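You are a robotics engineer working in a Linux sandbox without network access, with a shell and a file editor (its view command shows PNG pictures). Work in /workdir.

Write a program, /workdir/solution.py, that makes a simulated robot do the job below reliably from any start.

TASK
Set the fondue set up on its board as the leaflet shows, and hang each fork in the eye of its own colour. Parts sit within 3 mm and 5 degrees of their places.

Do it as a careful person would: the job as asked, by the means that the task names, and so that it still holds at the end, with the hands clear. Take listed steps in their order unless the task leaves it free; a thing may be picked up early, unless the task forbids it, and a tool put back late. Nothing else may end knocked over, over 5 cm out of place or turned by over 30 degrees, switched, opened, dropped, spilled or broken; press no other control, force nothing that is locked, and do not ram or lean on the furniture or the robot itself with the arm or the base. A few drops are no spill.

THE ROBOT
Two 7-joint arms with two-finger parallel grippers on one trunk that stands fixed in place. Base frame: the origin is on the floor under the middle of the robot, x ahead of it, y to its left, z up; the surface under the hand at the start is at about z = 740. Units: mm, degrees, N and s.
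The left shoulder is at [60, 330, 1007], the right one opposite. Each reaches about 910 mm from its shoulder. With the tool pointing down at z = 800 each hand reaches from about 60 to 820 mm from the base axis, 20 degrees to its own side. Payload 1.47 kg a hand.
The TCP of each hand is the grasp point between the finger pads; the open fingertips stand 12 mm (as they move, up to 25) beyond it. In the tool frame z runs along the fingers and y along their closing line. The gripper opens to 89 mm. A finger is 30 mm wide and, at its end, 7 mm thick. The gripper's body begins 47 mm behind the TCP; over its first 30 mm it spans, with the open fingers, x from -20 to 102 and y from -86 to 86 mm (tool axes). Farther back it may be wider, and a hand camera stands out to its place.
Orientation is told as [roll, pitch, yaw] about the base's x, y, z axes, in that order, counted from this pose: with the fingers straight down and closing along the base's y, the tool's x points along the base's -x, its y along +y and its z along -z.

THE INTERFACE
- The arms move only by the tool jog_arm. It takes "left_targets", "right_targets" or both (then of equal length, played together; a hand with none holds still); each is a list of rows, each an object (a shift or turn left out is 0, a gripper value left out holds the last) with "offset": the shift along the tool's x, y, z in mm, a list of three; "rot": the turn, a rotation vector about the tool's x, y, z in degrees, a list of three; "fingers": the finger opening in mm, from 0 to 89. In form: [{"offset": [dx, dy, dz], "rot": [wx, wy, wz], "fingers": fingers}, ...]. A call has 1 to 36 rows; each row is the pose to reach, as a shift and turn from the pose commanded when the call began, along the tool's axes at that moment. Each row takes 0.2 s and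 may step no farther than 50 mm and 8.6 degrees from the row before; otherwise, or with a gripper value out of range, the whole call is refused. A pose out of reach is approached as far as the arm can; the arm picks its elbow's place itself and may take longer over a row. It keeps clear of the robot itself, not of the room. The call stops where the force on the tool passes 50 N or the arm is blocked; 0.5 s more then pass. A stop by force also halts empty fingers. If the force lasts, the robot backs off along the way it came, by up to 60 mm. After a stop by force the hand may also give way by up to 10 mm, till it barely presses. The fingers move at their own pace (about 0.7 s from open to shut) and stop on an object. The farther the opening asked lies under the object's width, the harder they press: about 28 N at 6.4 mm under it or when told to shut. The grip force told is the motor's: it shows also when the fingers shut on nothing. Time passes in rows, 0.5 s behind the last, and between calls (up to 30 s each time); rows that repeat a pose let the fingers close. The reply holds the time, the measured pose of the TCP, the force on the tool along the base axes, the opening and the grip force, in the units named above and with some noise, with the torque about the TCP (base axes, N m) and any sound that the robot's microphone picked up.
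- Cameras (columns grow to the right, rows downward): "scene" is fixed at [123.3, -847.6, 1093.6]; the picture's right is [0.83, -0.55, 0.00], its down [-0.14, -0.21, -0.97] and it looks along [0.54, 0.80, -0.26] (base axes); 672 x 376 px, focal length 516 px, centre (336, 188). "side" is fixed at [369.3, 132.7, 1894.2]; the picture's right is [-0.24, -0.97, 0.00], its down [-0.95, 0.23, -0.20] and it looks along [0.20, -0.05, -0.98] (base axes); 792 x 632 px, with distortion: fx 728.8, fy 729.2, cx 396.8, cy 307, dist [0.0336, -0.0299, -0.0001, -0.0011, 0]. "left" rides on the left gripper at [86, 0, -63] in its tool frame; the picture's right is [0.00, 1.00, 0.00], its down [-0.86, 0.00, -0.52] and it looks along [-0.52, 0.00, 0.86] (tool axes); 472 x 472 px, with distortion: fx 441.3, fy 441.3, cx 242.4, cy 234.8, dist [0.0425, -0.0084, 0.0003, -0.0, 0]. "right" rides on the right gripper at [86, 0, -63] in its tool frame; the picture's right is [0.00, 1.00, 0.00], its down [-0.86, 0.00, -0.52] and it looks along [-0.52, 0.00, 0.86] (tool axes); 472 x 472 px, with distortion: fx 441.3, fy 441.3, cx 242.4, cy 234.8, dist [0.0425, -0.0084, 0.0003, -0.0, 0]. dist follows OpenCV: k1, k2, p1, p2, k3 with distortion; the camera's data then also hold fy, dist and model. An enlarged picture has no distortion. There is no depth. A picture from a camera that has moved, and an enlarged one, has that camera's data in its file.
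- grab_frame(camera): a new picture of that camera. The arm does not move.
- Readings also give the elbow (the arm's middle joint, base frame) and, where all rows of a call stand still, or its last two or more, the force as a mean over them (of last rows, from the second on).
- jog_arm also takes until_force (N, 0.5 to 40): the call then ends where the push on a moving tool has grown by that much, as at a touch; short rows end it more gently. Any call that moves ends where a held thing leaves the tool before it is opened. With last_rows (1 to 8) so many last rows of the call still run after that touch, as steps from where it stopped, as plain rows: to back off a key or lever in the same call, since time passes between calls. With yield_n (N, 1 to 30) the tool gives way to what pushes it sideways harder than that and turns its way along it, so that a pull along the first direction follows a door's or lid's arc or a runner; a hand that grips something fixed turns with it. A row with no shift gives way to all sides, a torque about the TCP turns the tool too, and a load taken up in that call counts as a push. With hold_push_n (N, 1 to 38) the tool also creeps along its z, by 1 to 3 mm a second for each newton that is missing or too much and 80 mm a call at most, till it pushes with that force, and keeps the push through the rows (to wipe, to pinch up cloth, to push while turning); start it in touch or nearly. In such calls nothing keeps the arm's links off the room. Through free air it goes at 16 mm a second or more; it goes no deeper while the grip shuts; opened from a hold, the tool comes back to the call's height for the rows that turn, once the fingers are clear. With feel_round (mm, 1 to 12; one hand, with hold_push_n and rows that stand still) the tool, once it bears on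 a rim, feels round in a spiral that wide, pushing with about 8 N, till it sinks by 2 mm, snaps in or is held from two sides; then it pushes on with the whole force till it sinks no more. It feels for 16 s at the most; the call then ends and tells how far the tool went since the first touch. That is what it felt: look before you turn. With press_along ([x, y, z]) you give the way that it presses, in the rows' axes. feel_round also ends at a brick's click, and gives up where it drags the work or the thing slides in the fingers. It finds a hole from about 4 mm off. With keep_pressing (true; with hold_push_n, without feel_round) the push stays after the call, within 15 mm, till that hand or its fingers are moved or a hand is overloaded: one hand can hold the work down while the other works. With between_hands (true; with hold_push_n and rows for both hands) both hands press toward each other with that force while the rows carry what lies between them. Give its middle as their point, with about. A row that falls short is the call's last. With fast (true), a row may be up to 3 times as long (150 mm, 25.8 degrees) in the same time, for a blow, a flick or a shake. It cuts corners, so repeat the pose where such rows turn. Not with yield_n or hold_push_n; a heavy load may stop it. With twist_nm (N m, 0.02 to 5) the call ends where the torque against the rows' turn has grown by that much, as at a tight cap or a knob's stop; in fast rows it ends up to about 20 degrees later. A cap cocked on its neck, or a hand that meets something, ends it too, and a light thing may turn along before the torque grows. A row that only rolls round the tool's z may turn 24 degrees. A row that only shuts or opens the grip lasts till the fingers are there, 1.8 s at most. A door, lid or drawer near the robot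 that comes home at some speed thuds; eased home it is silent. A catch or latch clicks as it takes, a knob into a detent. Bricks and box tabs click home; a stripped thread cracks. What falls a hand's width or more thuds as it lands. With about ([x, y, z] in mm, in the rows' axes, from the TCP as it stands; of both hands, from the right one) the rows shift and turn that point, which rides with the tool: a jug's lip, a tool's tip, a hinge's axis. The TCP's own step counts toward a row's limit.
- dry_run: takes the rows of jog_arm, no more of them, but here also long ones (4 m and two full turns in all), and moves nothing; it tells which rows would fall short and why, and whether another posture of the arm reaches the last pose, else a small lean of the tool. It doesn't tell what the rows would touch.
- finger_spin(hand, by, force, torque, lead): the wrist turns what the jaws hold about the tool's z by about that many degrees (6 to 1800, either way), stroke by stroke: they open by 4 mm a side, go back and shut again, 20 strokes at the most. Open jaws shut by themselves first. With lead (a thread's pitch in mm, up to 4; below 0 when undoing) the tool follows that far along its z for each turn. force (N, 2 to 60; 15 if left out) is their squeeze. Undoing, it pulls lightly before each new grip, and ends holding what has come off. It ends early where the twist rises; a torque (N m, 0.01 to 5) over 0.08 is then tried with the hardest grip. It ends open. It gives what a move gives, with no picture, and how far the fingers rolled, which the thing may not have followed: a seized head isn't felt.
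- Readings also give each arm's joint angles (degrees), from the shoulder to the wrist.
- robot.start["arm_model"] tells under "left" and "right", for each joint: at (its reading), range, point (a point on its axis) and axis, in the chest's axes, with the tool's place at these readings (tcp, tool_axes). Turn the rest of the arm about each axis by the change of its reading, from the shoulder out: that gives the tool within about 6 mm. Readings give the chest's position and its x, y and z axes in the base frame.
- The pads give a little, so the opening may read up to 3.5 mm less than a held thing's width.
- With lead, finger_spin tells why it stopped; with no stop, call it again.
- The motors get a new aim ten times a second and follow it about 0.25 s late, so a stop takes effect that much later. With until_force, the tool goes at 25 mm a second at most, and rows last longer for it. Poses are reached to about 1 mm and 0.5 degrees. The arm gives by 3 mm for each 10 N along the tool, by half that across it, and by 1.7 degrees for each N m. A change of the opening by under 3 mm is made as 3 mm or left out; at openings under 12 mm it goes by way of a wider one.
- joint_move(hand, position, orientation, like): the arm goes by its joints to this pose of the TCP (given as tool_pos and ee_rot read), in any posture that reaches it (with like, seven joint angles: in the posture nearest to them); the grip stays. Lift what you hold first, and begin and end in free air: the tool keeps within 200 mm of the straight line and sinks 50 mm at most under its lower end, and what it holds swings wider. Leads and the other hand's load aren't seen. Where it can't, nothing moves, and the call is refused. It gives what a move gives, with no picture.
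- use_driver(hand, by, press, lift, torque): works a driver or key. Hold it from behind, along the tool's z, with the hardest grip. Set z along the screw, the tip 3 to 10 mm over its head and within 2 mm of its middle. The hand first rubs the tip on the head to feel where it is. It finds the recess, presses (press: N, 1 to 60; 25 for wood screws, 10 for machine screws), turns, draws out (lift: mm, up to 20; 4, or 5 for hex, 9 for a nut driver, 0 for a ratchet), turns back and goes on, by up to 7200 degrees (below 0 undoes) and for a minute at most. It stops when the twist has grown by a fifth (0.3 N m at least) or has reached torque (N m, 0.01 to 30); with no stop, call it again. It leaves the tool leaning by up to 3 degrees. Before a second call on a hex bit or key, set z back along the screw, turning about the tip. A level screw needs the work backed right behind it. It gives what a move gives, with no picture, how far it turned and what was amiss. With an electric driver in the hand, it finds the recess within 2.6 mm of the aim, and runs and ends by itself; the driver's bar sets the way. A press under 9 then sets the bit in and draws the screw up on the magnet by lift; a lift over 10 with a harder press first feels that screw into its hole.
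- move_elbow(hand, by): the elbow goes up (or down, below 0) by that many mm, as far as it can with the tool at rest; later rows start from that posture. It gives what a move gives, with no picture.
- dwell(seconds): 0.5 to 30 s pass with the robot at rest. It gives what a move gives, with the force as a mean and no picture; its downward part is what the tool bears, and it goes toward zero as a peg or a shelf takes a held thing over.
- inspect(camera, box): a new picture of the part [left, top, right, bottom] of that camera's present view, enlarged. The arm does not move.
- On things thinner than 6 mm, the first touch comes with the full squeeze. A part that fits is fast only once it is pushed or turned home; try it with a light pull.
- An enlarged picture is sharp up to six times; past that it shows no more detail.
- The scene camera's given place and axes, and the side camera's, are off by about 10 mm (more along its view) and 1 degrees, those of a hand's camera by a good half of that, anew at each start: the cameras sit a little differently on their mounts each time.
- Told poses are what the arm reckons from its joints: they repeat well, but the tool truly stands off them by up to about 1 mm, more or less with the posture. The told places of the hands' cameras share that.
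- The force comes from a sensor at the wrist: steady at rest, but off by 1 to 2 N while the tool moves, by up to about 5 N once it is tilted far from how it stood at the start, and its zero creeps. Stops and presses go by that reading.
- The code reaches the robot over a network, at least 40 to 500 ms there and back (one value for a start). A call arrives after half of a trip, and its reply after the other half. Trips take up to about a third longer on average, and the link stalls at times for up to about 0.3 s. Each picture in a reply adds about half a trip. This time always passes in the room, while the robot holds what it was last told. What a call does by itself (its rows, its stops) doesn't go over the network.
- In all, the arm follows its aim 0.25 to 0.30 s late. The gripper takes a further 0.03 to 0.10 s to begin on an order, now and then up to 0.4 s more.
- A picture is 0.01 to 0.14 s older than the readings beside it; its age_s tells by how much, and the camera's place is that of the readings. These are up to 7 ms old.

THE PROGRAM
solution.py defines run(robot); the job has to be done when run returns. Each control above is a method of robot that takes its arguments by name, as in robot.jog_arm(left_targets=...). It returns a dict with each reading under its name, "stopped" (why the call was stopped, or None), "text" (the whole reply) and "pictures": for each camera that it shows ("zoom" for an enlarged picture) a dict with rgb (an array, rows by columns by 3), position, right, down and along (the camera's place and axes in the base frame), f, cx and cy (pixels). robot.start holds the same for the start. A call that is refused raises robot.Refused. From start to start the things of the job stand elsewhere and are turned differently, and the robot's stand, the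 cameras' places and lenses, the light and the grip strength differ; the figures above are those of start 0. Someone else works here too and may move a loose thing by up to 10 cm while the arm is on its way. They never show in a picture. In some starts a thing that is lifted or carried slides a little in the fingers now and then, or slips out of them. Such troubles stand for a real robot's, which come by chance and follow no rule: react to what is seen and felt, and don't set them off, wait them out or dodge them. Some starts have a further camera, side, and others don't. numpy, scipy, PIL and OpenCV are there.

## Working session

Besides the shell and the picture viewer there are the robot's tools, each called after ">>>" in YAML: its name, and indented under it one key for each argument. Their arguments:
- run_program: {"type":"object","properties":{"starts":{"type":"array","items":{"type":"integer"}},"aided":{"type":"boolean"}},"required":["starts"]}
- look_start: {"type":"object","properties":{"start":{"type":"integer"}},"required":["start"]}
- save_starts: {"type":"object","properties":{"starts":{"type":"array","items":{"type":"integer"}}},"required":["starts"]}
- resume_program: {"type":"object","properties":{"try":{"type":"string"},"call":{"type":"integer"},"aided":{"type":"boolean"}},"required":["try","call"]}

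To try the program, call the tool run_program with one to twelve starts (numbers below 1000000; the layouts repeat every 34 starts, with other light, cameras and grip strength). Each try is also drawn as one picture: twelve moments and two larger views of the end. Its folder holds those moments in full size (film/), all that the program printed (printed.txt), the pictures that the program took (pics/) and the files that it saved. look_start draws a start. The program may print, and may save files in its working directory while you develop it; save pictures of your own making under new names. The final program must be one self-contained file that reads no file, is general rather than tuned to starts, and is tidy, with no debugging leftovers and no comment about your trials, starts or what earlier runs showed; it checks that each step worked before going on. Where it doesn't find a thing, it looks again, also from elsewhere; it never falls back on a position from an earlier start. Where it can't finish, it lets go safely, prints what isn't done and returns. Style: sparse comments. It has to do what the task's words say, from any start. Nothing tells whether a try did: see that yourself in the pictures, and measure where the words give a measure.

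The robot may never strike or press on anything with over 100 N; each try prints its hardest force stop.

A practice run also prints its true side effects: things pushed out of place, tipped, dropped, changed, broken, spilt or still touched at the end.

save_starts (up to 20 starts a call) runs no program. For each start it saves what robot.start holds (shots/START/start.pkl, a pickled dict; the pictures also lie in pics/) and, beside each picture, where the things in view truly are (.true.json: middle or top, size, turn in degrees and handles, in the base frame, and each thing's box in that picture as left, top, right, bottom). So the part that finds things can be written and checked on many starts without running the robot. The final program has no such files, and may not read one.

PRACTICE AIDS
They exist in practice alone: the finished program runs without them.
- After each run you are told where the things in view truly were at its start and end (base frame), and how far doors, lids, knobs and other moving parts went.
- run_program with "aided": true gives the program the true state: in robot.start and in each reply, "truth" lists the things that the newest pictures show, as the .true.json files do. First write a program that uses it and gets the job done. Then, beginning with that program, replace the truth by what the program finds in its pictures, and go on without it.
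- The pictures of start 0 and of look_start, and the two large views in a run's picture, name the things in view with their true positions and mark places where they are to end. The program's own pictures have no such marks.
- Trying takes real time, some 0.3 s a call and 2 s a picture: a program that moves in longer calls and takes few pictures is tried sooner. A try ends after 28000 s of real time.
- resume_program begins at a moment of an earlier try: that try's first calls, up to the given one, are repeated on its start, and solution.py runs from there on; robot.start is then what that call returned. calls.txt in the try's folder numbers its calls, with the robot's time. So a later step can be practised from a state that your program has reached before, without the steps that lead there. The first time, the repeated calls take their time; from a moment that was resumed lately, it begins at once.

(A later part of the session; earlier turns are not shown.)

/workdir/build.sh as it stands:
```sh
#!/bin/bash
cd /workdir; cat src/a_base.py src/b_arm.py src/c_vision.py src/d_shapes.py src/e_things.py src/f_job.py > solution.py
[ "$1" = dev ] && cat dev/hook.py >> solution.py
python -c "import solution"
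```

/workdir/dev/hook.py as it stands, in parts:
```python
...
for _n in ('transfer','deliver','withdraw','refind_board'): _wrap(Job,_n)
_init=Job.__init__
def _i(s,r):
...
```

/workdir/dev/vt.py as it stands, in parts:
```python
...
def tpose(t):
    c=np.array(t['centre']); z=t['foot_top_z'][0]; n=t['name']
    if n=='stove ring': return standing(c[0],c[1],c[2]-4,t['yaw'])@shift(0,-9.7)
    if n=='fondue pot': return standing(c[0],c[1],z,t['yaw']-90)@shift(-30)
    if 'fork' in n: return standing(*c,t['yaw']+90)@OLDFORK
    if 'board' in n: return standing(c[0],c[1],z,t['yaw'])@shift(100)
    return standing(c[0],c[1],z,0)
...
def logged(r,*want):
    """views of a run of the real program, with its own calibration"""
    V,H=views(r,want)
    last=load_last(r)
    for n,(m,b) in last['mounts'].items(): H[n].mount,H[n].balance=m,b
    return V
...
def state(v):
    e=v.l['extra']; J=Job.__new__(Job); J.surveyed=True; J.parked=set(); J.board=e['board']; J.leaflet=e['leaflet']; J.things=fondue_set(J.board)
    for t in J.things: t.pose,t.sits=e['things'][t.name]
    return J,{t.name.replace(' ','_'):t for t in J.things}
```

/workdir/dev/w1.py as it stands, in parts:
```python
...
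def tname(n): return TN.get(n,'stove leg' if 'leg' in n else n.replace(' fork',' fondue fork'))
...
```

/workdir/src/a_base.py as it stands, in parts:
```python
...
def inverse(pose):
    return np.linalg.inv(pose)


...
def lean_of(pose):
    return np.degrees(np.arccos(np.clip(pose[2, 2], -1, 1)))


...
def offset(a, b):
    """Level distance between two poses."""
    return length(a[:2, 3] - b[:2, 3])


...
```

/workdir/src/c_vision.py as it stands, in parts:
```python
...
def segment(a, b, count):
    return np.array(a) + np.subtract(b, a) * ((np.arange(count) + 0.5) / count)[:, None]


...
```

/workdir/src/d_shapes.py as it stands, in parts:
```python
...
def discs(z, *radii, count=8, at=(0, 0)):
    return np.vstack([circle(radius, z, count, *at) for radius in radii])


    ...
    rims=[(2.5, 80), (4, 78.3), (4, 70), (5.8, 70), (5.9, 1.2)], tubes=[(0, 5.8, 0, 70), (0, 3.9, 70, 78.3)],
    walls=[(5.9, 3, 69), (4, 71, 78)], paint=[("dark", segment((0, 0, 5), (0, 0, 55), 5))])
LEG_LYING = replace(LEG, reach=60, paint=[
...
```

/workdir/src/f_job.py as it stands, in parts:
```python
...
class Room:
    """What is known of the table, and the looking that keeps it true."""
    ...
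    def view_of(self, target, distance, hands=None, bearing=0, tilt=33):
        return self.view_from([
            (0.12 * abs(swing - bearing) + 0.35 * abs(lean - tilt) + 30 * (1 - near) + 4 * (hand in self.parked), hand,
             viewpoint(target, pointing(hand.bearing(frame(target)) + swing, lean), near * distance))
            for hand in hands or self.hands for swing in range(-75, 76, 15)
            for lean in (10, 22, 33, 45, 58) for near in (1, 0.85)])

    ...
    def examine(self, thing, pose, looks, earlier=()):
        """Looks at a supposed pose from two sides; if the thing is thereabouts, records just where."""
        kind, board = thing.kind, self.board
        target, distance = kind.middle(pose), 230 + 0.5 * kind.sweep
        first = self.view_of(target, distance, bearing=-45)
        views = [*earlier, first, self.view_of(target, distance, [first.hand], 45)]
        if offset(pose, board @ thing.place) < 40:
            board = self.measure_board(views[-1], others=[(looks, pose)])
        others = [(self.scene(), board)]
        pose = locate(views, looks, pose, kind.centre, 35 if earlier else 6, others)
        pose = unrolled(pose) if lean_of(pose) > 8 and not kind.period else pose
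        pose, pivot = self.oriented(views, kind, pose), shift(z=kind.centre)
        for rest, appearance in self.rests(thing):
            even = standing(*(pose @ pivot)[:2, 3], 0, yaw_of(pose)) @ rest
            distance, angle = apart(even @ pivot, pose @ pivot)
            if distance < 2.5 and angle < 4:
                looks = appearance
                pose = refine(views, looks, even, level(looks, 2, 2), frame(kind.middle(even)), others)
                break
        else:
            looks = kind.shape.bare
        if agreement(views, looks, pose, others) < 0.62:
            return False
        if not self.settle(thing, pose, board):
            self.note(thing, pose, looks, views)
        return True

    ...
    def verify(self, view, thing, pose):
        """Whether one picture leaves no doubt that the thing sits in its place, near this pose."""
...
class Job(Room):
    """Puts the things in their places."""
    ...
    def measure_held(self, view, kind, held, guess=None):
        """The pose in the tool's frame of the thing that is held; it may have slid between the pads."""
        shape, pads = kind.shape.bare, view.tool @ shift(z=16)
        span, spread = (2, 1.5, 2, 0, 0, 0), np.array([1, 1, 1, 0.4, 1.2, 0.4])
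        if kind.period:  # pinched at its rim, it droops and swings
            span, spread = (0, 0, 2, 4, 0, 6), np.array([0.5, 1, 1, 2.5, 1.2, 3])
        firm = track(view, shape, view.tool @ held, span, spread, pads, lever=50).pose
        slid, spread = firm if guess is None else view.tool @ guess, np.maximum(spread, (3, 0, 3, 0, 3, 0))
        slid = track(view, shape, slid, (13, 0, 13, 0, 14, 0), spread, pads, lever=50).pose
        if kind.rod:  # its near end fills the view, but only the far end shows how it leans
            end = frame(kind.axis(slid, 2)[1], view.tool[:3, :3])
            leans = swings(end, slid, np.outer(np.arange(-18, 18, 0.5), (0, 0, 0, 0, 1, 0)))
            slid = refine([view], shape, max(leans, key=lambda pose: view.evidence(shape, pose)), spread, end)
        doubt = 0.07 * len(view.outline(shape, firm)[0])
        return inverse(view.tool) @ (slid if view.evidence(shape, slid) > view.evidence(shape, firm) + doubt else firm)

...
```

View /workdir/dev/m.png

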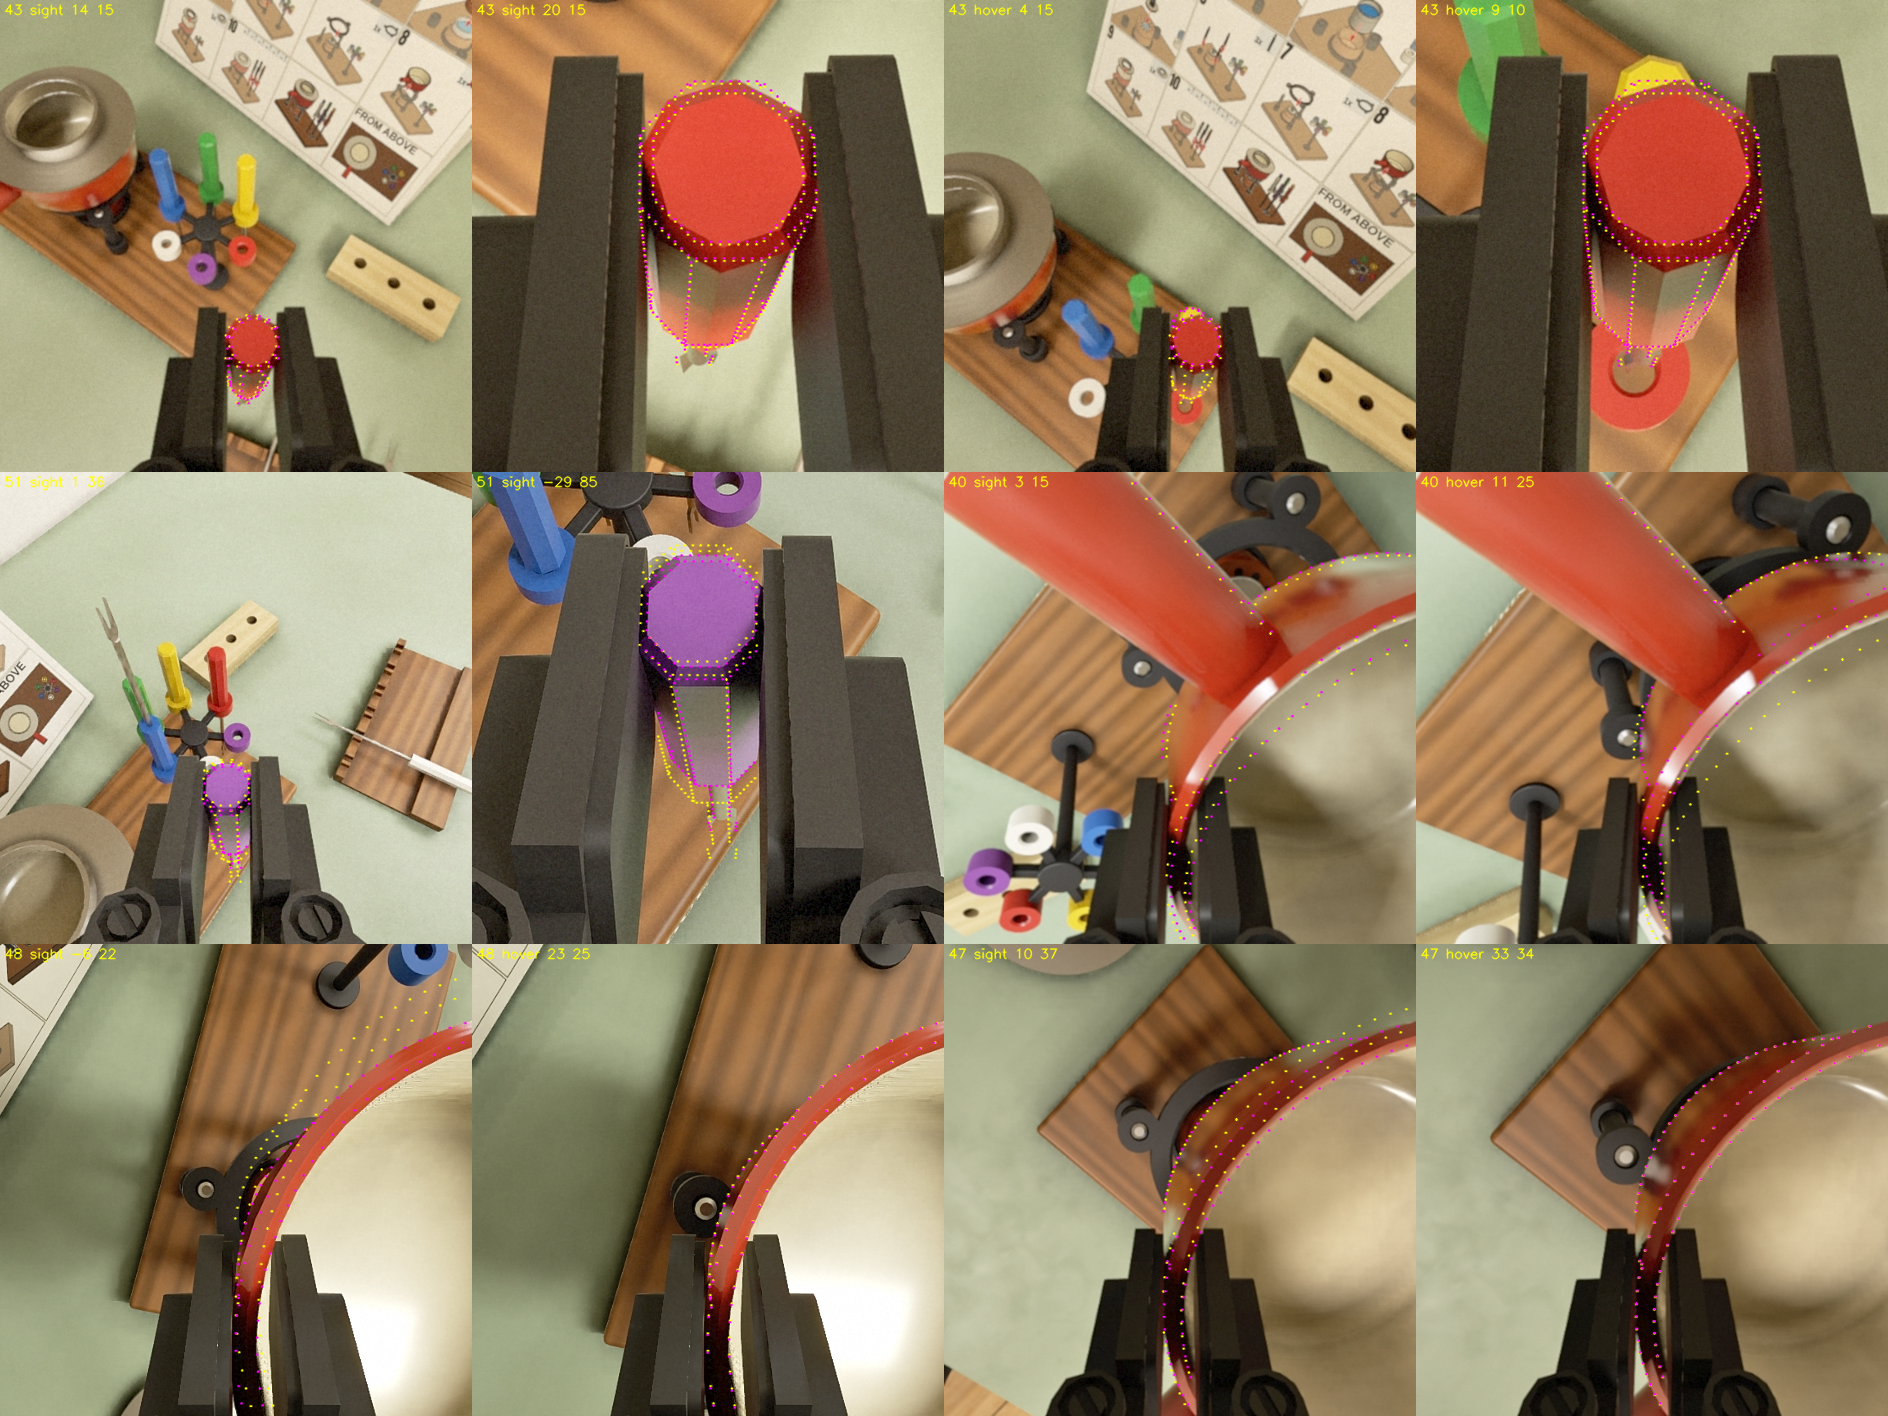

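```bash
cd /workdir && python - <<'E'
p='src/f_job.py'; s=open(p).read()
old=s[s.index("        slid, spread = firm if guess is None"):s.index("        if kind.rod:  # its near end")]
new='''        slid, span = (firm, (13, 0, 13, 0, 14, 0)) if guess is None else (view.tool @ guess, (1.5, 1, 1.5, 0, 0, 0))
        spread = np.maximum(spread, (3, 0, 3, 0, 3, 0))
        slid = track(view, shape, slid, span, spread, pads, lever=50).pose
'''
s=s.replace(old,new); open(p,'w').write(s)
E
cd dev; cat > w5.py <<'E'
# verify on logs
from w1 import *
for r in sorted(glob.glob(sys.argv[1])):
    if not os.path.exists(r+'/log.pkl'): continue
    V=logged(r,'after'); out=[]
    for v in V:
        J,T=state(v); t=T[v.tag.split()[1]]; k=t.kind; pose=v.l['extra']['pose']
        if offset(pose,J.board@t.place)>20: continue
        S=[]; _t=track
        def track(*a,**kw): s=_t(*a,**kw); S.append(s); return s
        try: ok=J.verify(v,t,pose)
        except Setback as e: ok=str(e)
        track=_t
        TT=[x for x in v.l['truth'] if x['name']==tname(t.name)]; x=min(TT,key=lambda x:offset(tpose(x),pose)) if TT else None
        if ok is not True or (x and x['tilt']>2): print(r[-2:],t.name,ok,' '.join('%.2f/%.2f'%(s.edges,s.paint) for s in S),(inverse(J.board@t.place)@S[-1].pose)[:3,3],'%.1f'%lean_of(S[-1].pose),x and (x['tilt'],x['foot_top_z']),flush=True)
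        else: out.append('%.2f'%S[1].edges)
    print(r[-2:],'ok',' '.join(out))
E
export OMP_NUM_THREADS=1; (python w5.py '/workdir/runs/01[24]_start4[0-5]' > o1.txt 2>&1 &) ; python w5.py '/workdir/runs/014_start[45][6-91]' > o2.txt 2>&1; sleep 8; cat o1.txt o2.txt; python w2.py '/workdir/runs/012_start40' | grep fork
```

```text
Traceback (most recent call last):
  File "/workdir/dev/w5.py", line 16, in <module>
    else: out.append('%.2f'%S[1].edges)
                            ~^^^
IndexError: list index out of range
Traceback (most recent call last):
  File "/workdir/dev/w5.py", line 16, in <module>
    else: out.append('%.2f'%S[1].edges)
                            ~^^^
IndexError: list index out of range
   rough 40 sight yellow_fork [ 4.7 -0.1  3.  -0.1 -5.2 -0. ]
start40 sight yellow_fork [472. 472.] err [ 0.4  -0.11  0.07] yaw 0.0 tilt 6.0/5.3 moved [ 4.4 -0.1  1.9 -0.1 -5.4 -0. ] 0.4s
```

```bash
cd /workdir/dev; sed -i 's/^from w1 import \*/from w1 import *\nimport vt/; s/S=\[\]; _t=track$/S=[]; _t=vt.track/; s/        def track(\*a,\*\*kw): s=_t(\*a,\*\*kw); S.append(s); return s/        def tk(*a,**kw): s=_t(*a,**kw); S.append(s); return s\n        vt.track=tk/; s/^        track=_t/        vt.track=_t/' w5.py
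export OMP_NUM_THREADS=1; (python w5.py '/workdir/runs/01[24]_start4[0-5]' > o1.txt 2>&1 &) ; python w5.py '/workdir/runs/014_start[45][6-91]' > o2.txt 2>&1; sleep 8; cat o1.txt o2.txt
```

```text
40 ok 0.79 0.90 0.93 0.86 0.78 0.55 0.62 0.84 0.75 0.66 0.63 0.67 0.65 0.65 0.63
43 red fork False 0.59/1.00 0.46/1.00 0.45/1.00 [ 1.12 -1.    1.36] 1.2 (0, [770.0, 955.0])
43 ok 0.79 0.96 0.95 0.84 0.69 0.68 0.65 0.88 0.77 0.71 0.60 0.55 0.56 0.68
44 stove ring False 0.59/1.00 0.47/0.84 0.57/0.85 [-1.33 -1.04  4.26] 5.5 (6, [827.0, 850.0])
44 pot False 0.61/1.00 0.84/0.61 0.79/0.86 [ 1.25 -2.17 -3.72] 1.2 (0, [829.0, 899.0])
44 ok 0.75 0.95 0.91 0.84 0.73 0.71 0.63 0.78 0.64 0.67 0.66 0.67 0.64 0.66
45 pot False 0.86/1.00 0.90/0.42 0.92/0.42 [-2.53  0.66 -0.73] 1.9 (0, [830.0, 900.0])
45 ok 0.79 0.96 0.92 0.77 0.75 0.71 0.65 0.63 0.77 0.62 0.65 0.60 0.66 0.60 0.62
46 leg 2 False 0.68/1.00 0.66/0.00 0.66/0.00 [ 0.69 -0.22  0.68] 0.5 (0, [760.0, 840.0])
46 pot False 0.81/1.00 0.88/0.68 0.88/0.68 [-0.19  0.15 -0.39] 0.4 (0, [829.0, 899.0])
46 green fork True 0.69/1.00 0.58/1.00 0.59/1.00 [ 1.19 -1.73  0.67] 0.2 (180, [885.0, 1070.0])
46 ok 0.82 0.86 0.95 0.76 0.77 0.68 0.67 0.75 0.62 0.61 0.58 0.64
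47 burner bowl False 0.71/1.00 0.83/0.93 0.90/0.93 [-0.86 -1.93  0.38] 4.2 (0, [760.0, 786.0])
47 leg 1 False 0.69/1.00 0.58/0.30 0.58/0.36 [-1.04  1.09  1.41] 0.4 (0, [760.0, 840.0])
47 ok 0.97 0.93 0.83 0.65 0.62 0.52 0.82 0.75 0.64 0.59 0.65 0.59 0.63 0.57
48 leg 1 False 0.73/1.00 0.63/0.00 0.16/1.00 [-2.47  6.93 -0.06] 0.5 (0, [760.0, 840.0])
48 leg 2 False 0.65/1.00 0.57/0.00 0.11/1.00 [-2.88  8.   -0.97] 0.6 (0, [760.0, 840.0])
48 pot False 0.90/1.00 0.80/0.58 0.86/0.63 [-0.36 -0.25 -7.71] 0.9 (0, [829.0, 899.0])
48 pot False 0.83/1.00 0.77/0.69 0.85/0.67 [ 2.22 -2.2  -4.37] 2.2 (0, [829.0, 899.0])
48 ok 0.76 0.93 0.95 0.87 0.65 0.60 0.82 0.70 0.76 0.72 0.67 0.73 0.64
49 burner bowl False 0.72/1.00 0.80/0.95 0.86/0.95 [-0.3  -0.83  0.67] 3.1 (0, [760.0, 786.0])
49 leg 2 False 0.70/1.00 0.59/0.00 0.60/0.00 [-1.55 -0.35  0.77] 0.2 (0, [760.0, 840.0])
49 leg 3 False 0.70/1.00 0.65/0.00 0.64/0.00 [-2.35 -0.21  0.53] 0.3 (0, [760.0, 840.0])
49 pot False 0.87/1.00 0.87/0.39 0.90/0.39 [-1.2  -1.34 -2.79] 1.4 (0, [829.0, 899.0])
49 ok 0.98 0.94 0.81 0.78 0.62 0.75 0.70 0.70 0.58 0.65 0.60 0.66
51 pot False 0.67/1.00 0.84/0.63 0.85/0.63 [ 0.84 -0.09 -0.8 ] 0.5 (0, [829.0, 900.0])
51 blue fork True 0.68/1.00 0.58/1.00 0.58/1.00 [-0.01  0.73  0.12] 0.2 (180, [885.0, 1070.0])
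51 ok 0.78 0.93 0.94 0.85 0.74 0.71 0.68 0.64 0.77 0.55 0.59 0.75
```

```bash
cd /workdir && python - <<'E'
p='src/f_job.py'; s=open(p).read()
s=s.replace("""        first = self.view_of(target, distance, bearing=-45)
        views = [*earlier, first, self.view_of(target, distance, [first.hand], 45)]""","""        first = self.view_of(target, distance, None, -45, 58)
        views = [*earlier, first, self.view_of(target, distance, [first.hand], 45, 58)]""")
open(p,'w').write(s)
p='src/d_shapes.py'; s=open(p).read()
s=s.replace("""paint=[("dark", segment((0, 0, 5), (0, 0, 55), 5))])""","""paint=[("dark", np.vstack([discs(z, 4.7) for z in (15, 40, 66)]))])""")
open(p,'w').write(s)
p='dev/hook.py'; s=open(p).read()
s=s.replace("_init=Job.__init__","""ALWAYS=True
if ALWAYS:
    _v=Room.verify
    def _vv(s,v,t,p):
        _v(s,v,t,p); t.sits=None; return False
    Room.verify=_vv
_init=Job.__init__""")
open(p,'w').write(s)
E
cd dev; export OMP_NUM_THREADS=1; python w5.py '/workdir/runs/014_start4[6-9]' | grep -v pot; cd ..; ./build.sh dev
```

```text
46 leg 2 False 0.68/1.00 0.66/0.43 0.66/0.46 [ 0.74 -0.12  0.68] 0.4 (0, [760.0, 840.0])
46 green fork True 0.69/1.00 0.58/1.00 0.59/1.00 [ 1.19 -1.73  0.67] 0.2 (180, [885.0, 1070.0])
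46 ok 0.82 0.86 0.95 0.76 0.77 0.68 0.67 0.75 0.62 0.61 0.58 0.64
47 burner bowl False 0.71/1.00 0.83/0.93 0.90/0.93 [-0.86 -1.93  0.38] 4.2 (0, [760.0, 786.0])
47 ok 0.97 0.93 0.83 0.57 0.65 0.62 0.52 0.82 0.75 0.64 0.59 0.65 0.59 0.63 0.57
48 leg 1 False 0.73/1.00 0.62/0.45 0.62/0.51 [-0.54 -0.18  5.03] 0.2 (0, [760.0, 840.0])
48 leg 2 False 0.65/1.00 0.57/0.30 0.58/0.36 [0.36 0.16 3.27] 0.1 (0, [760.0, 840.0])
48 ok 0.76 0.93 0.95 0.87 0.65 0.60 0.82 0.70 0.76 0.72 0.67 0.73 0.64
49 burner bowl False 0.72/1.00 0.80/0.95 0.86/0.95 [-0.3  -0.83  0.67] 3.1 (0, [760.0, 786.0])
49 leg 3 False 0.70/1.00 0.66/0.40 0.63/0.41 [-2.38 -0.2   0.53] 0.3 (0, [760.0, 840.0])
49 ok 0.98 0.94 0.81 0.78 0.60 0.62 0.75 0.70 0.70 0.58 0.65 0.60 0.66
```

>>> run_program:
  starts: [52,53,54,55]
  aided: true

```text
start 52: the program ran to its end; ended at 1174 s after 660 calls; force stops 0; side effects: none; picture: runs/016_start52/film.png
truly, at the start (base frame, mm): fondue board middle [663.0, -6.0, 812.0], turned -91.0 degrees; stove leg middle [709.0, -263.0, 785.0], turned -75.0 degrees; stove leg middle [719.0, -302.0, 785.0], turned -75.0 degrees; stove leg middle [729.0, -341.0, 785.0], turned -75.0 degrees; burner bowl middle [500.0, -18.0, 753.0], turned 176.0 degrees; fuel tin middle [414.0, -16.0, 756.0], turned -35.0 degrees; burner cover middle [489.0, -140.0, 747.0], turned -34.0 degrees; burner snuffer middle [812.0, -405.0, 752.0], turned -7.0 degrees; stove ring middle [472.0, 245.0, 756.0], turned -94.0 degrees; fondue pot middle [673.0, 507.0, 775.0], turned -159.0 degrees; splash guard middle [681.0, 283.0, 753.0], turned -100.0 degrees; red fondue fork middle [513.0, -357.0, 761.0], turned -88.0 degrees; yellow fondue fork middle [509.0, -255.0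, 761.0], turned -88.0 degrees; green fondue fork middle [515.0, -425.0, 761.0], turned -88.0 degrees; blue fondue fork middle [511.0, -323.0, 761.0], turned -88.0 degrees; white fondue fork middle [510.0, -289.0, 761.0], turned -88.0 degrees
truly, at the end (base frame, mm): fondue board middle [663.0, -6.0, 812.0], turned -91.0 degrees; stove leg middle [632.0, 2.0, 800.0], turned -80.0 degrees; stove leg middle [725.0, 55.0, 800.0], turned 13.0 degrees; stove leg middle [633.0, 110.0, 800.0], turned -37.0 degrees; burner bowl middle [663.0, 56.0, 773.0], turned -170.0 degrees; fuel tin middle [663.0, 56.0, 780.0], turned -14.0 degrees; burner cover middle [664.0, 56.0, 793.0], turned -11.0 degrees; burner snuffer middle [664.0, 55.0, 806.0], turned 31.0 degrees; stove ring middle [673.0, 55.0, 834.0], turned -91.0 degrees; fondue pot middle [633.0, 57.0, 864.0], turned -91.0 degrees; splash guard middle [664.0, 56.0, 901.0], turned -120.0 degrees; red fondue fork middle [661.0, -143.0, 862.0], turned 122.0 degrees; yellow fondue fork middle [692.0, -124.0, 862.0], turned 93.0 degrees; green fondue fork middle [693.0, -88.0, 862.0], turned 96.0 degrees; blue fondue fork middle [662.0, -71.0, 862.0], turned 98.0 degrees; white fondue fork middle [630.0, -88.0, 862.0], turned 128.0 degrees
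[85]   examine burner bowl True 0.95 sits rel [-0.6 -0.1  0. ] lean 0.0 yaw 102.0 err[0.4 0.7 0. ] 
[112]   examine fuel tin True 1.00 sits rel [-0.8  0.5  0. ] lean 0.0 yaw 108.1 err[1. 1. 0.] 
[139]   examine burner cover True 0.92 sits rel [-0.5  0.7  0. ] lean 0.0 yaw 109.2 err[1.1 0.6 0. ] 
[168]   examine snuffer True 0.90 loose rel [2.2 2.7 0. ] lean 0.0 yaw 135.4 err[ 1.1 -1.1  0. ] 
[197]   examine snuffer True 0.77 loose rel [-1.1  1.4  0. ] lean 0.0 yaw 134.9 err[-0.2  1.2  0. ] 
[225]   examine snuffer True 0.77 sits rel [-0.1  2.   0. ] lean 0.0 yaw 138.7 err[1.4 1.3 0. ] 
[256]   examine leg 1 True 0.76 sits rel [-0.8  0.8  0. ] lean 0.0 yaw 177.2 err[0.2 1.4 0. ] 
[284]   examine leg 2 True 0.77 sits rel [-0.5  0.6  0. ] lean 0.0 yaw 130.9 err[0.6 0.7 0. ] 
[312]   examine leg 3 True 0.77 sits rel [-0.   0.6  0. ] lean 0.0 yaw 85.2 err[ 0.5  0.8 -0. ] 
[342]   examine stove ring True 0.78 sits rel [-0.   0.9  0. ] lean 0.0 yaw -0.1 err[0.1 1.  0. ] 
[397]   examine splash guard True 0.79 sits rel [-1.2  1.1  0. ] lean 0.0 yaw 72.6 err[0.6 1.3 1. ] 
[430]   examine green fork True 0.83 sits rel [-1.7  0.3 -0. ] lean 0.0 yaw -80.7 err[ 0.5  1.5 58. ] 
[471]   examine yellow fork True 0.84 sits rel [-1.2  0.3  0. ] lean 0.0 yaw -86.0 err[ 1.2  1.1 58. ] 
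[510]   examine blue fork True 0.87 sits rel [-0.3 -0.4  0. ] lean 0.0 yaw -73.9 err[-0.2  1.4 58. ] 
[523]    [stopped] stopped in row 6 (right hand): the held thing left the tool; the commanded  moved [ 0.  0. 80.] gap 0.0
[523]   SETBACK look red_fork in transfer: slip 
[537]   examine red fork True 0.91 loose rel [ 219.9 -210.3 -159. ] lean 90.0 yaw 93.2 err[ 0.5  0.4 -0. ] 
[537]   found red fork [ 449.  -359.6  761. ] err[ 0.5  0.4 -0. ] 
[579]   examine red fork True 0.85 sits rel [ 0.1 -0.2  0. ] lean 0.0 yaw -59.9 err[ 0.3  1.1 58. ] 
[620]   examine white fork True 0.73 sits rel [-0.6  0.2  0. ] lean 0.0 yaw -52.2 err[ 1.1  1.  58. ] 
[659]   examine purple fork True 0.83 sits rel [-0.3  0.2 -0. ] lean 0.0 yaw -56.1  
The fondue set is up.
rss 486 time 1174

start 53: the program ran to its end; ended at 1218 s after 603 calls; force stops 0; side effects: none; picture: runs/016_start53/film.png
truly, at the start (base frame, mm): fondue board middle [681.0, -61.0, 812.0], turned -90.0 degrees; stove leg middle [715.0, -285.0, 785.0], turned -90.0 degrees; stove leg middle [715.0, -325.0, 785.0], turned -90.0 degrees; stove leg middle [715.0, -365.0, 785.0], turned -90.0 degrees; burner bowl middle [536.0, 70.0, 753.0], turned 77.0 degrees; fuel tin middle [485.0, -230.0, 756.0], turned -4.0 degrees; burner cover middle [517.0, -134.0, 747.0], turned 125.0 degrees; burner snuffer middle [703.0, -482.0, 752.0], turned 6.0 degrees; stove ring middle [508.0, 222.0, 756.0], turned -77.0 degrees; fondue pot middle [611.0, 402.0, 775.0], turned -81.0 degrees; splash guard middle [679.0, 218.0, 753.0], turned -4.0 degrees; red fondue fork middle [565.0, -417.0, 761.0], turned -88.0 degrees; yellow fondue fork middle [562.0, -315.0, 761.0], turned -88.0 degrees; green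 fondue fork middle [568.0, -485.0, 761.0], turned -88.0 degrees; blue fondue fork middle [564.0, -383.0, 761.0], turned -88.0 degrees; white fondue fork middle [563.0, -349.0, 761.0], turned -88.0 degrees
truly, at the end (base frame, mm): fondue board middle [681.0, -61.0, 812.0], turned -90.0 degrees; stove leg middle [650.0, -53.0, 800.0], turned -129.0 degrees; stove leg middle [650.0, 55.0, 800.0], turned -59.0 degrees; stove leg middle [743.0, 1.0, 800.0], turned -60.0 degrees; burner bowl middle [682.0, 1.0, 773.0], turned 78.0 degrees; fuel tin middle [682.0, 1.0, 780.0], turned 21.0 degrees; burner cover middle [681.0, 1.0, 793.0], turned 142.0 degrees; burner snuffer middle [682.0, 1.0, 806.0], turned 40.0 degrees; stove ring middle [691.0, 1.0, 834.0], turned -90.0 degrees; fondue pot middle [652.0, 1.0, 864.0], turned -88.0 degrees; splash guard middle [681.0, 2.0, 901.0], turned -21.0 degrees; red fondue fork middle [680.0, -197.0, 862.0], turned 87.0 degrees; yellow fondue fork middle [713.0, -178.0, 862.0], turned 118.0 degrees; green fondue fork middle [712.0, -142.0, 862.0], turned 91.0 degrees; blue fondue fork middle [682.0, -124.0, 862.0], turned 93.0 degrees; white fondue fork middle [649.0, -143.0, 862.0], turned 108.0 degrees
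[77]   verify burner bowl False 0.77/1.00 0.83/0.94 0.92/0.94 False 
[86]   examine burner bowl True 0.94 sits rel [-0.3  1.3 -0. ] lean 0.0 yaw 96.1 err[1.2 1.2 0. ] 
[131]   examine fuel tin True 1.00 sits rel [-0.2  1.7 -0. ] lean 0.0 yaw 117.9 err[1.6 1.1 0. ] 
[159]   examine burner cover True 0.92 sits rel [-0.3  1.3 -0. ] lean 0.0 yaw 106.5 err[2.3 1.2 0. ] 
[171]    [stopped] stopped in row 16 (right hand): the held thing left the tool; the commanded moved [ -5.  85. 180.] gap 0.0
[171]    [sound] ['heard: thud']
[171]   SETBACK look snuffer in transfer: slip 
[184]   examine snuffer True 0.90 loose rel [424.5  22.  -54. ] lean 0.0 yaw 88.0 err[0.3 0.4 0. ] 
[184]   found snuffer [ 702.3 -422.6  740. ] err[0.3 0.4 0. ] 
[213]   examine snuffer True 0.84 sits rel [-0.7  2.4 -0. ] lean 0.0 yaw 125.9 err[2.3 1.6 0. ] 
[233]   verify leg 1 False 0.70/1.00 0.64/0.41 0.66/0.49 False 
[242]   examine leg 1 True 0.79 sits rel [-0.5  0.9 -0. ] lean 0.0 yaw 118.6 err[1.8 0.2 0. ] 
[270]   examine leg 2 True 0.77 sits rel [-0.6  1.4 -0. ] lean 0.0 yaw 121.5 err[1.8 0.7 0. ] 
[298]   examine leg 3 True 0.76 sits rel [ 0.1  0.3 -0. ] lean 0.0 yaw 49.2 err[0.1 0.  0. ] 
[328]   examine stove ring True 0.79 sits rel [-0.4  1.  -0. ] lean 0.0 yaw -0.2 err[ 0.3  0.4 -0. ] 
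[382]   examine splash guard True 0.84 sits rel [-1.2  0.4 -0. ] lean 0.0 yaw 69.3 err[-0.1  0.2  1. ] 
[417]   examine green fork True 0.82 sits rel [-1.1  0.1 -0. ] lean 0.0 yaw -89.3 err[ 0.6  0.3 58. ] 
[457]   examine yellow fork True 0.84 sits rel [-0.4  0.7 -0. ] lean 0.0 yaw -63.5 err[ 0.5 -0.4 58. ] 
[494]   examine blue fork True 0.82 sits rel [-1.   0.6 -0. ] lean 0.0 yaw -85.6 err[-0.1  0.  58. ] 
[531]   examine red fork True 0.85 sits rel [-0.  -1.3 -0. ] lean 0.0 yaw -61.7 err[ 0.4  0.  58. ] 
[565]   examine white fork True 0.79 sits rel [-0.1 -0.4 -0. ] lean 0.0 yaw -73.7 err[ 0.8 -0.  58. ] 
[599]   examine purple fork True 0.84 sits rel [-1.5  0.1 -0. ] lean 0.0 yaw -60.6  
The fondue set is up.
rss 495 time 1218

start 54: the program ran to its end; ended at 992 s after 580 calls; force stops 0; side effects: none; picture: runs/016_start54/film.png
truly, at the start (base frame, mm): fondue board middle [630.0, 43.0, 812.0], turned -87.0 degrees; stove leg middle [701.0, -176.0, 785.0], turned -74.0 degrees; stove leg middle [712.0, -214.0, 785.0], turned -74.0 degrees; stove leg middle [724.0, -253.0, 785.0], turned -74.0 degrees; burner bowl middle [398.0, 140.0, 753.0], turned 45.0 degrees; fuel tin middle [490.0, 55.0, 756.0], turned 77.0 degrees; burner cover middle [477.0, -101.0, 747.0], turned 50.0 degrees; burner snuffer middle [862.0, -252.0, 752.0], turned 56.0 degrees; stove ring middle [440.0, 310.0, 756.0], turned -63.0 degrees; fondue pot middle [749.0, 517.0, 775.0], turned 111.0 degrees; splash guard middle [635.0, 316.0, 753.0], turned -97.0 degrees; red fondue fork middle [554.0, -324.0, 761.0], turned -87.0 degrees; yellow fondue fork middle [550.0, -222.0, 761.0], turned -87.0 degrees; green fondue fork middle [558.0, -392.0,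 761.0], turned -87.0 degrees; blue fondue fork middle [553.0, -290.0, 761.0], turned -87.0 degrees; white fondue fork middle [551.0, -256.0, 761.0], turned -87.0 degrees
truly, at the end (base frame, mm): fondue board middle [630.0, 43.0, 812.0], turned -87.0 degrees; stove leg middle [689.0, 108.0, 800.0], turned -53.0 degrees; stove leg middle [593.0, 157.0, 800.0], turned -41.0 degrees; stove leg middle [599.0, 50.0, 800.0], turned -76.0 degrees; burner bowl middle [626.0, 105.0, 773.0], turned 53.0 degrees; fuel tin middle [626.0, 104.0, 780.0], turned 87.0 degrees; burner cover middle [626.0, 104.0, 793.0], turned 74.0 degrees; burner snuffer middle [626.0, 105.0, 806.0], turned 58.0 degrees; stove ring middle [637.0, 105.0, 834.0], turned -87.0 degrees; fondue pot middle [596.0, 105.0, 864.0], turned -88.0 degrees; splash guard middle [627.0, 105.0, 901.0], turned -57.0 degrees; red fondue fork middle [637.0, -94.0, 862.0], turned 113.0 degrees; yellow fondue fork middle [667.0, -73.0, 862.0], turned 128.0 degrees; green fondue fork middle [664.0, -38.0, 862.0], turned 101.0 degrees; blue fondue fork middle [633.0, -21.0, 862.0], turned 118.0 degrees; white fondue fork middle [603.0, -41.0, 862.0], turned 103.0 degrees
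[85]   examine burner bowl True 0.92 sits rel [-1.   0.4 -0. ] lean 0.0 yaw 115.9 err[ 1.7  1.3 -0. ] 
[112]   examine fuel tin True 0.99 sits rel [ 0.3  0.1 -0. ] lean 0.0 yaw 92.7 err[ 1.5  1.  -0. ] 
[139]   examine burner cover True 0.90 sits rel [-0.  0. -0.] lean 0.0 yaw 116.1 err[ 1.4  1.3 -0. ] 
[170]   examine snuffer True 0.88 sits rel [-0.5  0.5 -0. ] lean 0.0 yaw 93.3 err[1.9 0.8 0. ] 
[199]   examine leg 1 True 0.73 sits rel [-0.6  0.9  0. ] lean 0.0 yaw 112.9 err[1.2 0.8 0. ] 
[228]   examine leg 2 True 0.74 sits rel [-0.9  0.9 -0. ] lean 0.0 yaw 115.7 err[1.8 1.4 0. ] 
[257]   examine leg 3 True 0.73 sits rel [-0.4  0.5 -0. ] lean 0.0 yaw 91.7 err[1.5 1.6 0. ] 
[287]   examine stove ring True 0.77 sits rel [-0.6  0.6 -0. ] lean 0.0 yaw -0.3 err[ 0.7  1.4 -0. ] 
[354]   examine splash guard True 0.78 sits rel [-0.9  0.2 -0. ] lean 0.0 yaw 121.1 err[0.6 1.1 1. ] 
[393]   examine green fork True 0.80 sits rel [ 0.2 -1.4 -0. ] lean 0.0 yaw -80.1 err[-0.7 -2.  58. ] 
[433]   examine yellow fork True 0.82 sits rel [ 0.  -0.1 -0. ] lean 0.0 yaw -55.6 err[-0.5 -2.7 58. ] 
[465]   examine blue fork True 0.83 sits rel [-0.7 -0.1 -0. ] lean 0.0 yaw -64.7 err[-0.6 -1.7 58. ] 
[498]   examine red fork True 0.82 sits rel [ 0.6 -0.8 -0. ] lean 0.0 yaw -71.6 err[-1.3 -2.  58. ] 
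[539]   examine white fork True 0.79 sits rel [-0.6 -0.1 -0. ] lean 0.0 yaw -79.1 err[-0.7 -1.5 58. ] 
[576]   examine purple fork True 0.81 sits rel [-1.2 -0.6 -0. ] lean 0.0 yaw -82.3  
The fondue set is up.
rss 496 time 992

start 55: the program ran to its end; ended at 1044 s after 592 calls; force stops 0; side effects: none; picture: runs/016_start55/film.png
truly, at the start (base frame, mm): fondue board middle [525.0, -57.0, 812.0], turned -85.0 degrees; stove leg middle [662.0, -286.0, 785.0], turned -85.0 degrees; stove leg middle [665.0, -325.0, 785.0], turned -85.0 degrees; stove leg middle [669.0, -365.0, 785.0], turned -85.0 degrees; burner bowl middle [351.0, 89.0, 753.0], turned -2.0 degrees; fuel tin middle [320.0, -307.0, 756.0], turned 128.0 degrees; burner cover middle [369.0, -143.0, 747.0], turned -100.0 degrees; burner snuffer middle [710.0, -482.0, 752.0], turned 102.0 degrees; stove ring middle [419.0, 208.0, 756.0], turned -91.0 degrees; fondue pot middle [561.0, 395.0, 775.0], turned -59.0 degrees; splash guard middle [581.0, 192.0, 753.0], turned -89.0 degrees; red fondue fork middle [466.0, -416.0, 761.0], turned -92.0 degrees; yellow fondue fork middle [469.0, -315.0, 761.0], turned -92.0 degrees; green fondue fork middle [463.0, -484.0, 761.0], turned -92.0 degrees; blue fondue fork middle [467.0, -382.0, 761.0], turned -92.0 degrees; white fondue fork middle [468.0, -349.0, 761.0], turned -92.0 degrees
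truly, at the end (base frame, mm): fondue board middle [525.0, -57.0, 812.0], turned -85.0 degrees; stove leg middle [581.0, 10.0, 800.0], turned -56.0 degrees; stove leg middle [493.0, -52.0, 800.0], turned -83.0 degrees; stove leg middle [484.0, 55.0, 800.0], turned -39.0 degrees; burner bowl middle [519.0, 5.0, 773.0], turned 2.0 degrees; fuel tin middle [520.0, 5.0, 780.0], turned 159.0 degrees; burner cover middle [520.0, 4.0, 793.0], turned -96.0 degrees; burner snuffer middle [520.0, 4.0, 806.0], turned 151.0 degrees; stove ring middle [529.0, 6.0, 834.0], turned -85.0 degrees; fondue pot middle [489.0, 1.0, 865.0], turned -83.0 degrees; splash guard middle [519.0, 4.0, 902.0], turned -109.0 degrees; red fondue fork middle [535.0, -194.0, 862.0], turned 121.0 degrees; yellow fondue fork middle [566.0, -172.0, 862.0], turned 107.0 degrees; green fondue fork middle [563.0, -137.0, 862.0], turned 96.0 degrees; blue fondue fork middle [530.0, -122.0, 862.0], turned 129.0 degrees; white fondue fork middle [501.0, -142.0, 862.0], turned 143.0 degrees
[96]   examine burner bowl True 0.90 sits rel [-0.7  0.5  0. ] lean 0.0 yaw 86.4 err[ 1.5 -0.3  0. ] 
[125]   examine fuel tin True 1.00 sits rel [-0.9  1.6  0. ] lean 0.0 yaw 118.5 err[ 1.6 -0.1 -0. ] 
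[153]   examine burner cover True 0.89 sits rel [-0.5  0.8  0. ] lean 0.0 yaw 85.1 err[0.9 0.4 0. ] 
[174]   verify snuffer False 0.74/1.00 0.79/0.58 0.85/0.58 False 
[183]   examine snuffer True 0.87 sits rel [-0.7  1.3  0. ] lean 0.0 yaw 131.8 err[1.4 0.7 0. ] 
[211]   examine leg 1 True 0.78 sits rel [-0.7  0.5  0. ] lean 0.0 yaw 116.9 err[ 0.4  0.7 -0. ] 
[239]   examine leg 2 True 0.77 sits rel [-0.9  0.2  0. ] lean 0.0 yaw 129.4 err[ 1.   0.8 -0. ] 
[267]   examine leg 3 True 0.77 sits rel [-0.4  0.1  0. ] lean 0.0 yaw 86.1 err[0.7 0.3 0. ] 
[297]   examine stove ring True 0.78 sits rel [-0.5  0.9  0. ] lean 0.0 yaw -0.1 err[0.6 0.4 0. ] 
[306]   SETBACK look pot in pick: the fingers met something 
[319]   examine pot True 0.84 loose rel [-134.2 -469.3  -90. ] lean 0.0 yaw 26.5 err[ 1.   0.1 -0. ] 
[319]   found pot [615.7 482.6 740. ] err[ 1.   0.1 -0. ] 
[371]   examine splash guard True 0.75 sits rel [-0.3  0.1  0. ] lean 0.0 yaw 63.8 err[ 1.3  0.2 -0. ] 
[405]   examine green fork True 0.80 sits rel [-0.2  1.2  0. ] lean 0.0 yaw -88.3 err[ 1.1  0.2 58. ] 
[443]   examine yellow fork True 0.85 sits rel [-0.5  0.8 -0. ] lean 0.0 yaw -78.1 err[ 0.7 -0.3 58. ] 
[480]   examine blue fork True 0.83 sits rel [0.3 0.6 0. ] lean 0.0 yaw -56.9 err[ 1.1  0.1 58. ] 
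[515]   examine red fork True 0.86 sits rel [ 0.3 -0.4 -0. ] lean 0.0 yaw -64.8 err[ 0.9  0.2 58. ] 
[552]   examine white fork True 0.73 sits rel [-0.2  1.3  0. ] lean 0.0 yaw -45.3 err[ 1.1  0.1 58. ] 
[590]   examine purple fork True 0.82 sits rel [ 0.  -0.4 -0. ] lean 0.0 yaw -90.3  
The fondue set is up.
rss 493 time 1044
```

```bash
cd /workdir && grep -n -A28 "snuffer right" runs/016_start52/out.txt | cut -c1-200 | head -32; grep -A14 "^\[29[0-9].*pot" runs/016_start55/out.txt | cut -c1-200; sed -n 298,308p runs/016_start55/calls.txt | cut -c1-260; grep -h "examine pot" runs/016_*/out.txt | cut -c1-150; python dev/lg.py runs/016_start55 ":look pot" 4 1 0.8
```

```text
32:[139 266s] snuffer right tilt 24 margin 30
33-[145 278s]   confirm 0.78/0.90 err[ 0.  -0.7  0. ]
34-[147 280s]   confirm 0.71/0.91 err[-0.3 -0.5  0. ]
35-[150 287s]   picked gap 15.6 force 28.1
36-[153 296s]   sight 0.60/0.97 0.61/0.97 0.77/1.00 held moved [-0.   0.   0.   0.  -0.3 -0. ]  board [ 0.1 -1.6] -0.2 err[ 0.1 -1.5  0. ]
37-[155 299s]   sight 0.62/0.96 0.63/0.96 0.56/1.00 held moved [ 0.  -0.1 -0.1  0.  -0.2 -0. ]  board [-0.3 -1.7] -0.2 err[-0.3 -1.6  0. ]
38-[157 305s]   lower -0.2 [-0.1  0.5  0.6]
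39-[160 308s]   verify snuffer True 0.81/1.00 0.88/0.82 0.88/0.82 [1. 2. 0.] err[ 0.4  0.1 -0. ]
40-[168 321s]   examine snuffer True 0.90 loose rel [2.2 2.7 0. ] lean 0.0 yaw 135.4 err[ 1.1 -1.1  0. ] 
41-[168 321s] snuffer left tilt 0 margin 30
42-[175 335s]   confirm 0.83/0.65 err[0.1 0.7 0. ]
43-[177 337s]   confirm 0.84/0.51 err[-0.3  0.4  0. ]
44-[180 343s]   picked gap 15.6 force 28.2
45-[182 345s]   sight 0.70/0.99 0.70/1.00 0.74/1.00 held moved [ 0.2  0.6  0.6 -0.  -0.1 -0. ]  board [-0.1  0.8] -0.0 err[ 0.5  1.  -0. ]
46-[184 348s]   sight 0.65/1.00 0.65/1.00 0.56/1.00 held moved [ 0.2  0.   0.2 -0.  -0.  -0. ]  board [-0.4  0.4] -0.0 err[ 0.2  0.6 -0. ]
47-[186 354s]   lower 0.4 [ 0.2 -0.2  0.6]
48-[189 357s]   verify snuffer True 0.77/1.00 0.82/0.62 0.78/0.63 [-0.2  1.   0. ] err[-0.5  0.3 -0. ]
49-[197 372s]   examine snuffer True 0.77 loose rel [-1.1  1.4  0. ] lean 0.0 yaw 134.9 err[-0.2  1.2  0. ] 
50-[197 372s] snuffer left tilt 0 margin 30
51-[203 382s]   confirm 0.77/0.59 err[0.3 1.3 0. ]
52-[205 384s]   confirm 0.75/0.57 err[-0.2  1.2  0. ]
53-[208 390s]   picked gap 15.6 force 27.5
54-[210 392s]   sight 0.67/0.67 0.67/0.67 0.72/1.00 held moved [0.4 0.4 0.7 0.  0.  0. ]  board [0.6 0.7] 0.0 err[1.2 0.8 0. ]
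55-[212 395s]   sight 0.67/0.57 0.67/0.57 0.59/1.00 held moved [-0.  0. -0. -0. -0.  0.]  board [0.2 0.6] 0.0 err[0.9 0.8 0. ]
56-[214 400s]   lower 0.5 [0.4 0.  0.8]
57-[217 404s]   verify snuffer True 0.75/1.00 0.75/0.59 0.73/0.59 [0.2 0.6 0. ] err[ 0.1  1.  -0. ]
58-[225 418s]   examine snuffer True 0.77 sits rel [-0.1  2.   0. ] lean 0.0 yaw 138.7 err[1.4 1.3 0. ] 
59-[225 418s] leg 1 right tilt 24 margin 30
60-[232 432s]   confirm 0.88/0.65 err[ 0.2 -0.3  0. ]
[297 517s] pot left tilt 18 margin 30
[302 527s]   confirm 0.89/0.77 err[ 0.8 -1.1 -0. ]
[304 529s]   confirm 0.85/0.71 err[ 0.7 -0.2 -0. ]
[306 533s]   SETBACK look pot in pick: the fingers met something 
[319 555s]   examine pot True 0.84 loose rel [-134.2 -469.3  -90. ] lean 0.0 yaw 26.5 err[ 1.   0.1 -0. ] 
[319 555s]   found pot [615.7 482.6 740. ] err[ 1.   0.1 -0. ] 
[319 555s] pot left tilt 18 margin 30
[324 564s]   confirm 0.87/0.77 err[ 0.9 -0.1 -0. ]
[326 566s]   confirm 0.80/0.74 err[ 0.7 -0.   0. ]
[329 572s]   picked gap 7.5 force 27.8
[332 582s]   sight 0.71/0.22 0.72/0.22 0.55/1.00 held moved [ 4.5  0.9  2.   3.2 -0.4 -4.5] SLID board [-0.6 -0.2] -0.2 err[-1.5 -1.2 -0. ]
[334 584s]   sight 0.75/0.20 0.75/0.20 0.58/1.00 held moved [-0.2 -0.2 -0.  -0.1  0.1  0.1]  board [-0.6 -0.4] -0.2 err[-1.5 -1.4 -0. ]
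[336 590s]   lower 0.1 [ 0.5 -0.6 -2.3]
[345 606s]   examine pot True 0.74 sits rel [-0.8 -0.7  0. ] lean 0.0 yaw 1.8 err[ 1.1 -0.   0. ] 
[345 606s] splash guard left tilt 0 margin 30
298 530.9 s jog_arm
299 532.8 s jog_arm
300 535.9 s jog_arm
301 537.7 s joint_move
302 539.2 s jog_arm
303 540.5 s jog_arm
304 540.6 s grab_frame
305 544.4 s joint_move
306 546.2 s joint_move
307 547.5 s jog_arm
308 547.7 s grab_frame
[370 688s]   examine pot True 0.78 sits rel [-0.5 -1.   0. ] lean 0.0 yaw -1.0 err[1.  1.2 1. ] 
[355 725s]   examine pot True 0.80 sits rel [-1.5 -0.8 -0. ] lean 0.0 yaw 2.3 err[ 0.  -0.2  1. ] 
[327 570s]   examine pot True 0.78 sits rel [ 0.8 -1.3 -0. ] lean 0.0 yaw -0.4 err[1.6 0.5 1. ] 
[319 555s]   examine pot True 0.84 loose rel [-134.2 -469.3  -90. ] lean 0.0 yaw 26.5 err[ 1.   0.1 -0. ] 
[345 606s]   examine pot True 0.74 sits rel [-0.8 -0.7  0. ] lean 0.0 yaw 1.8 err[ 1.1 -0.   0. ] 
146
```

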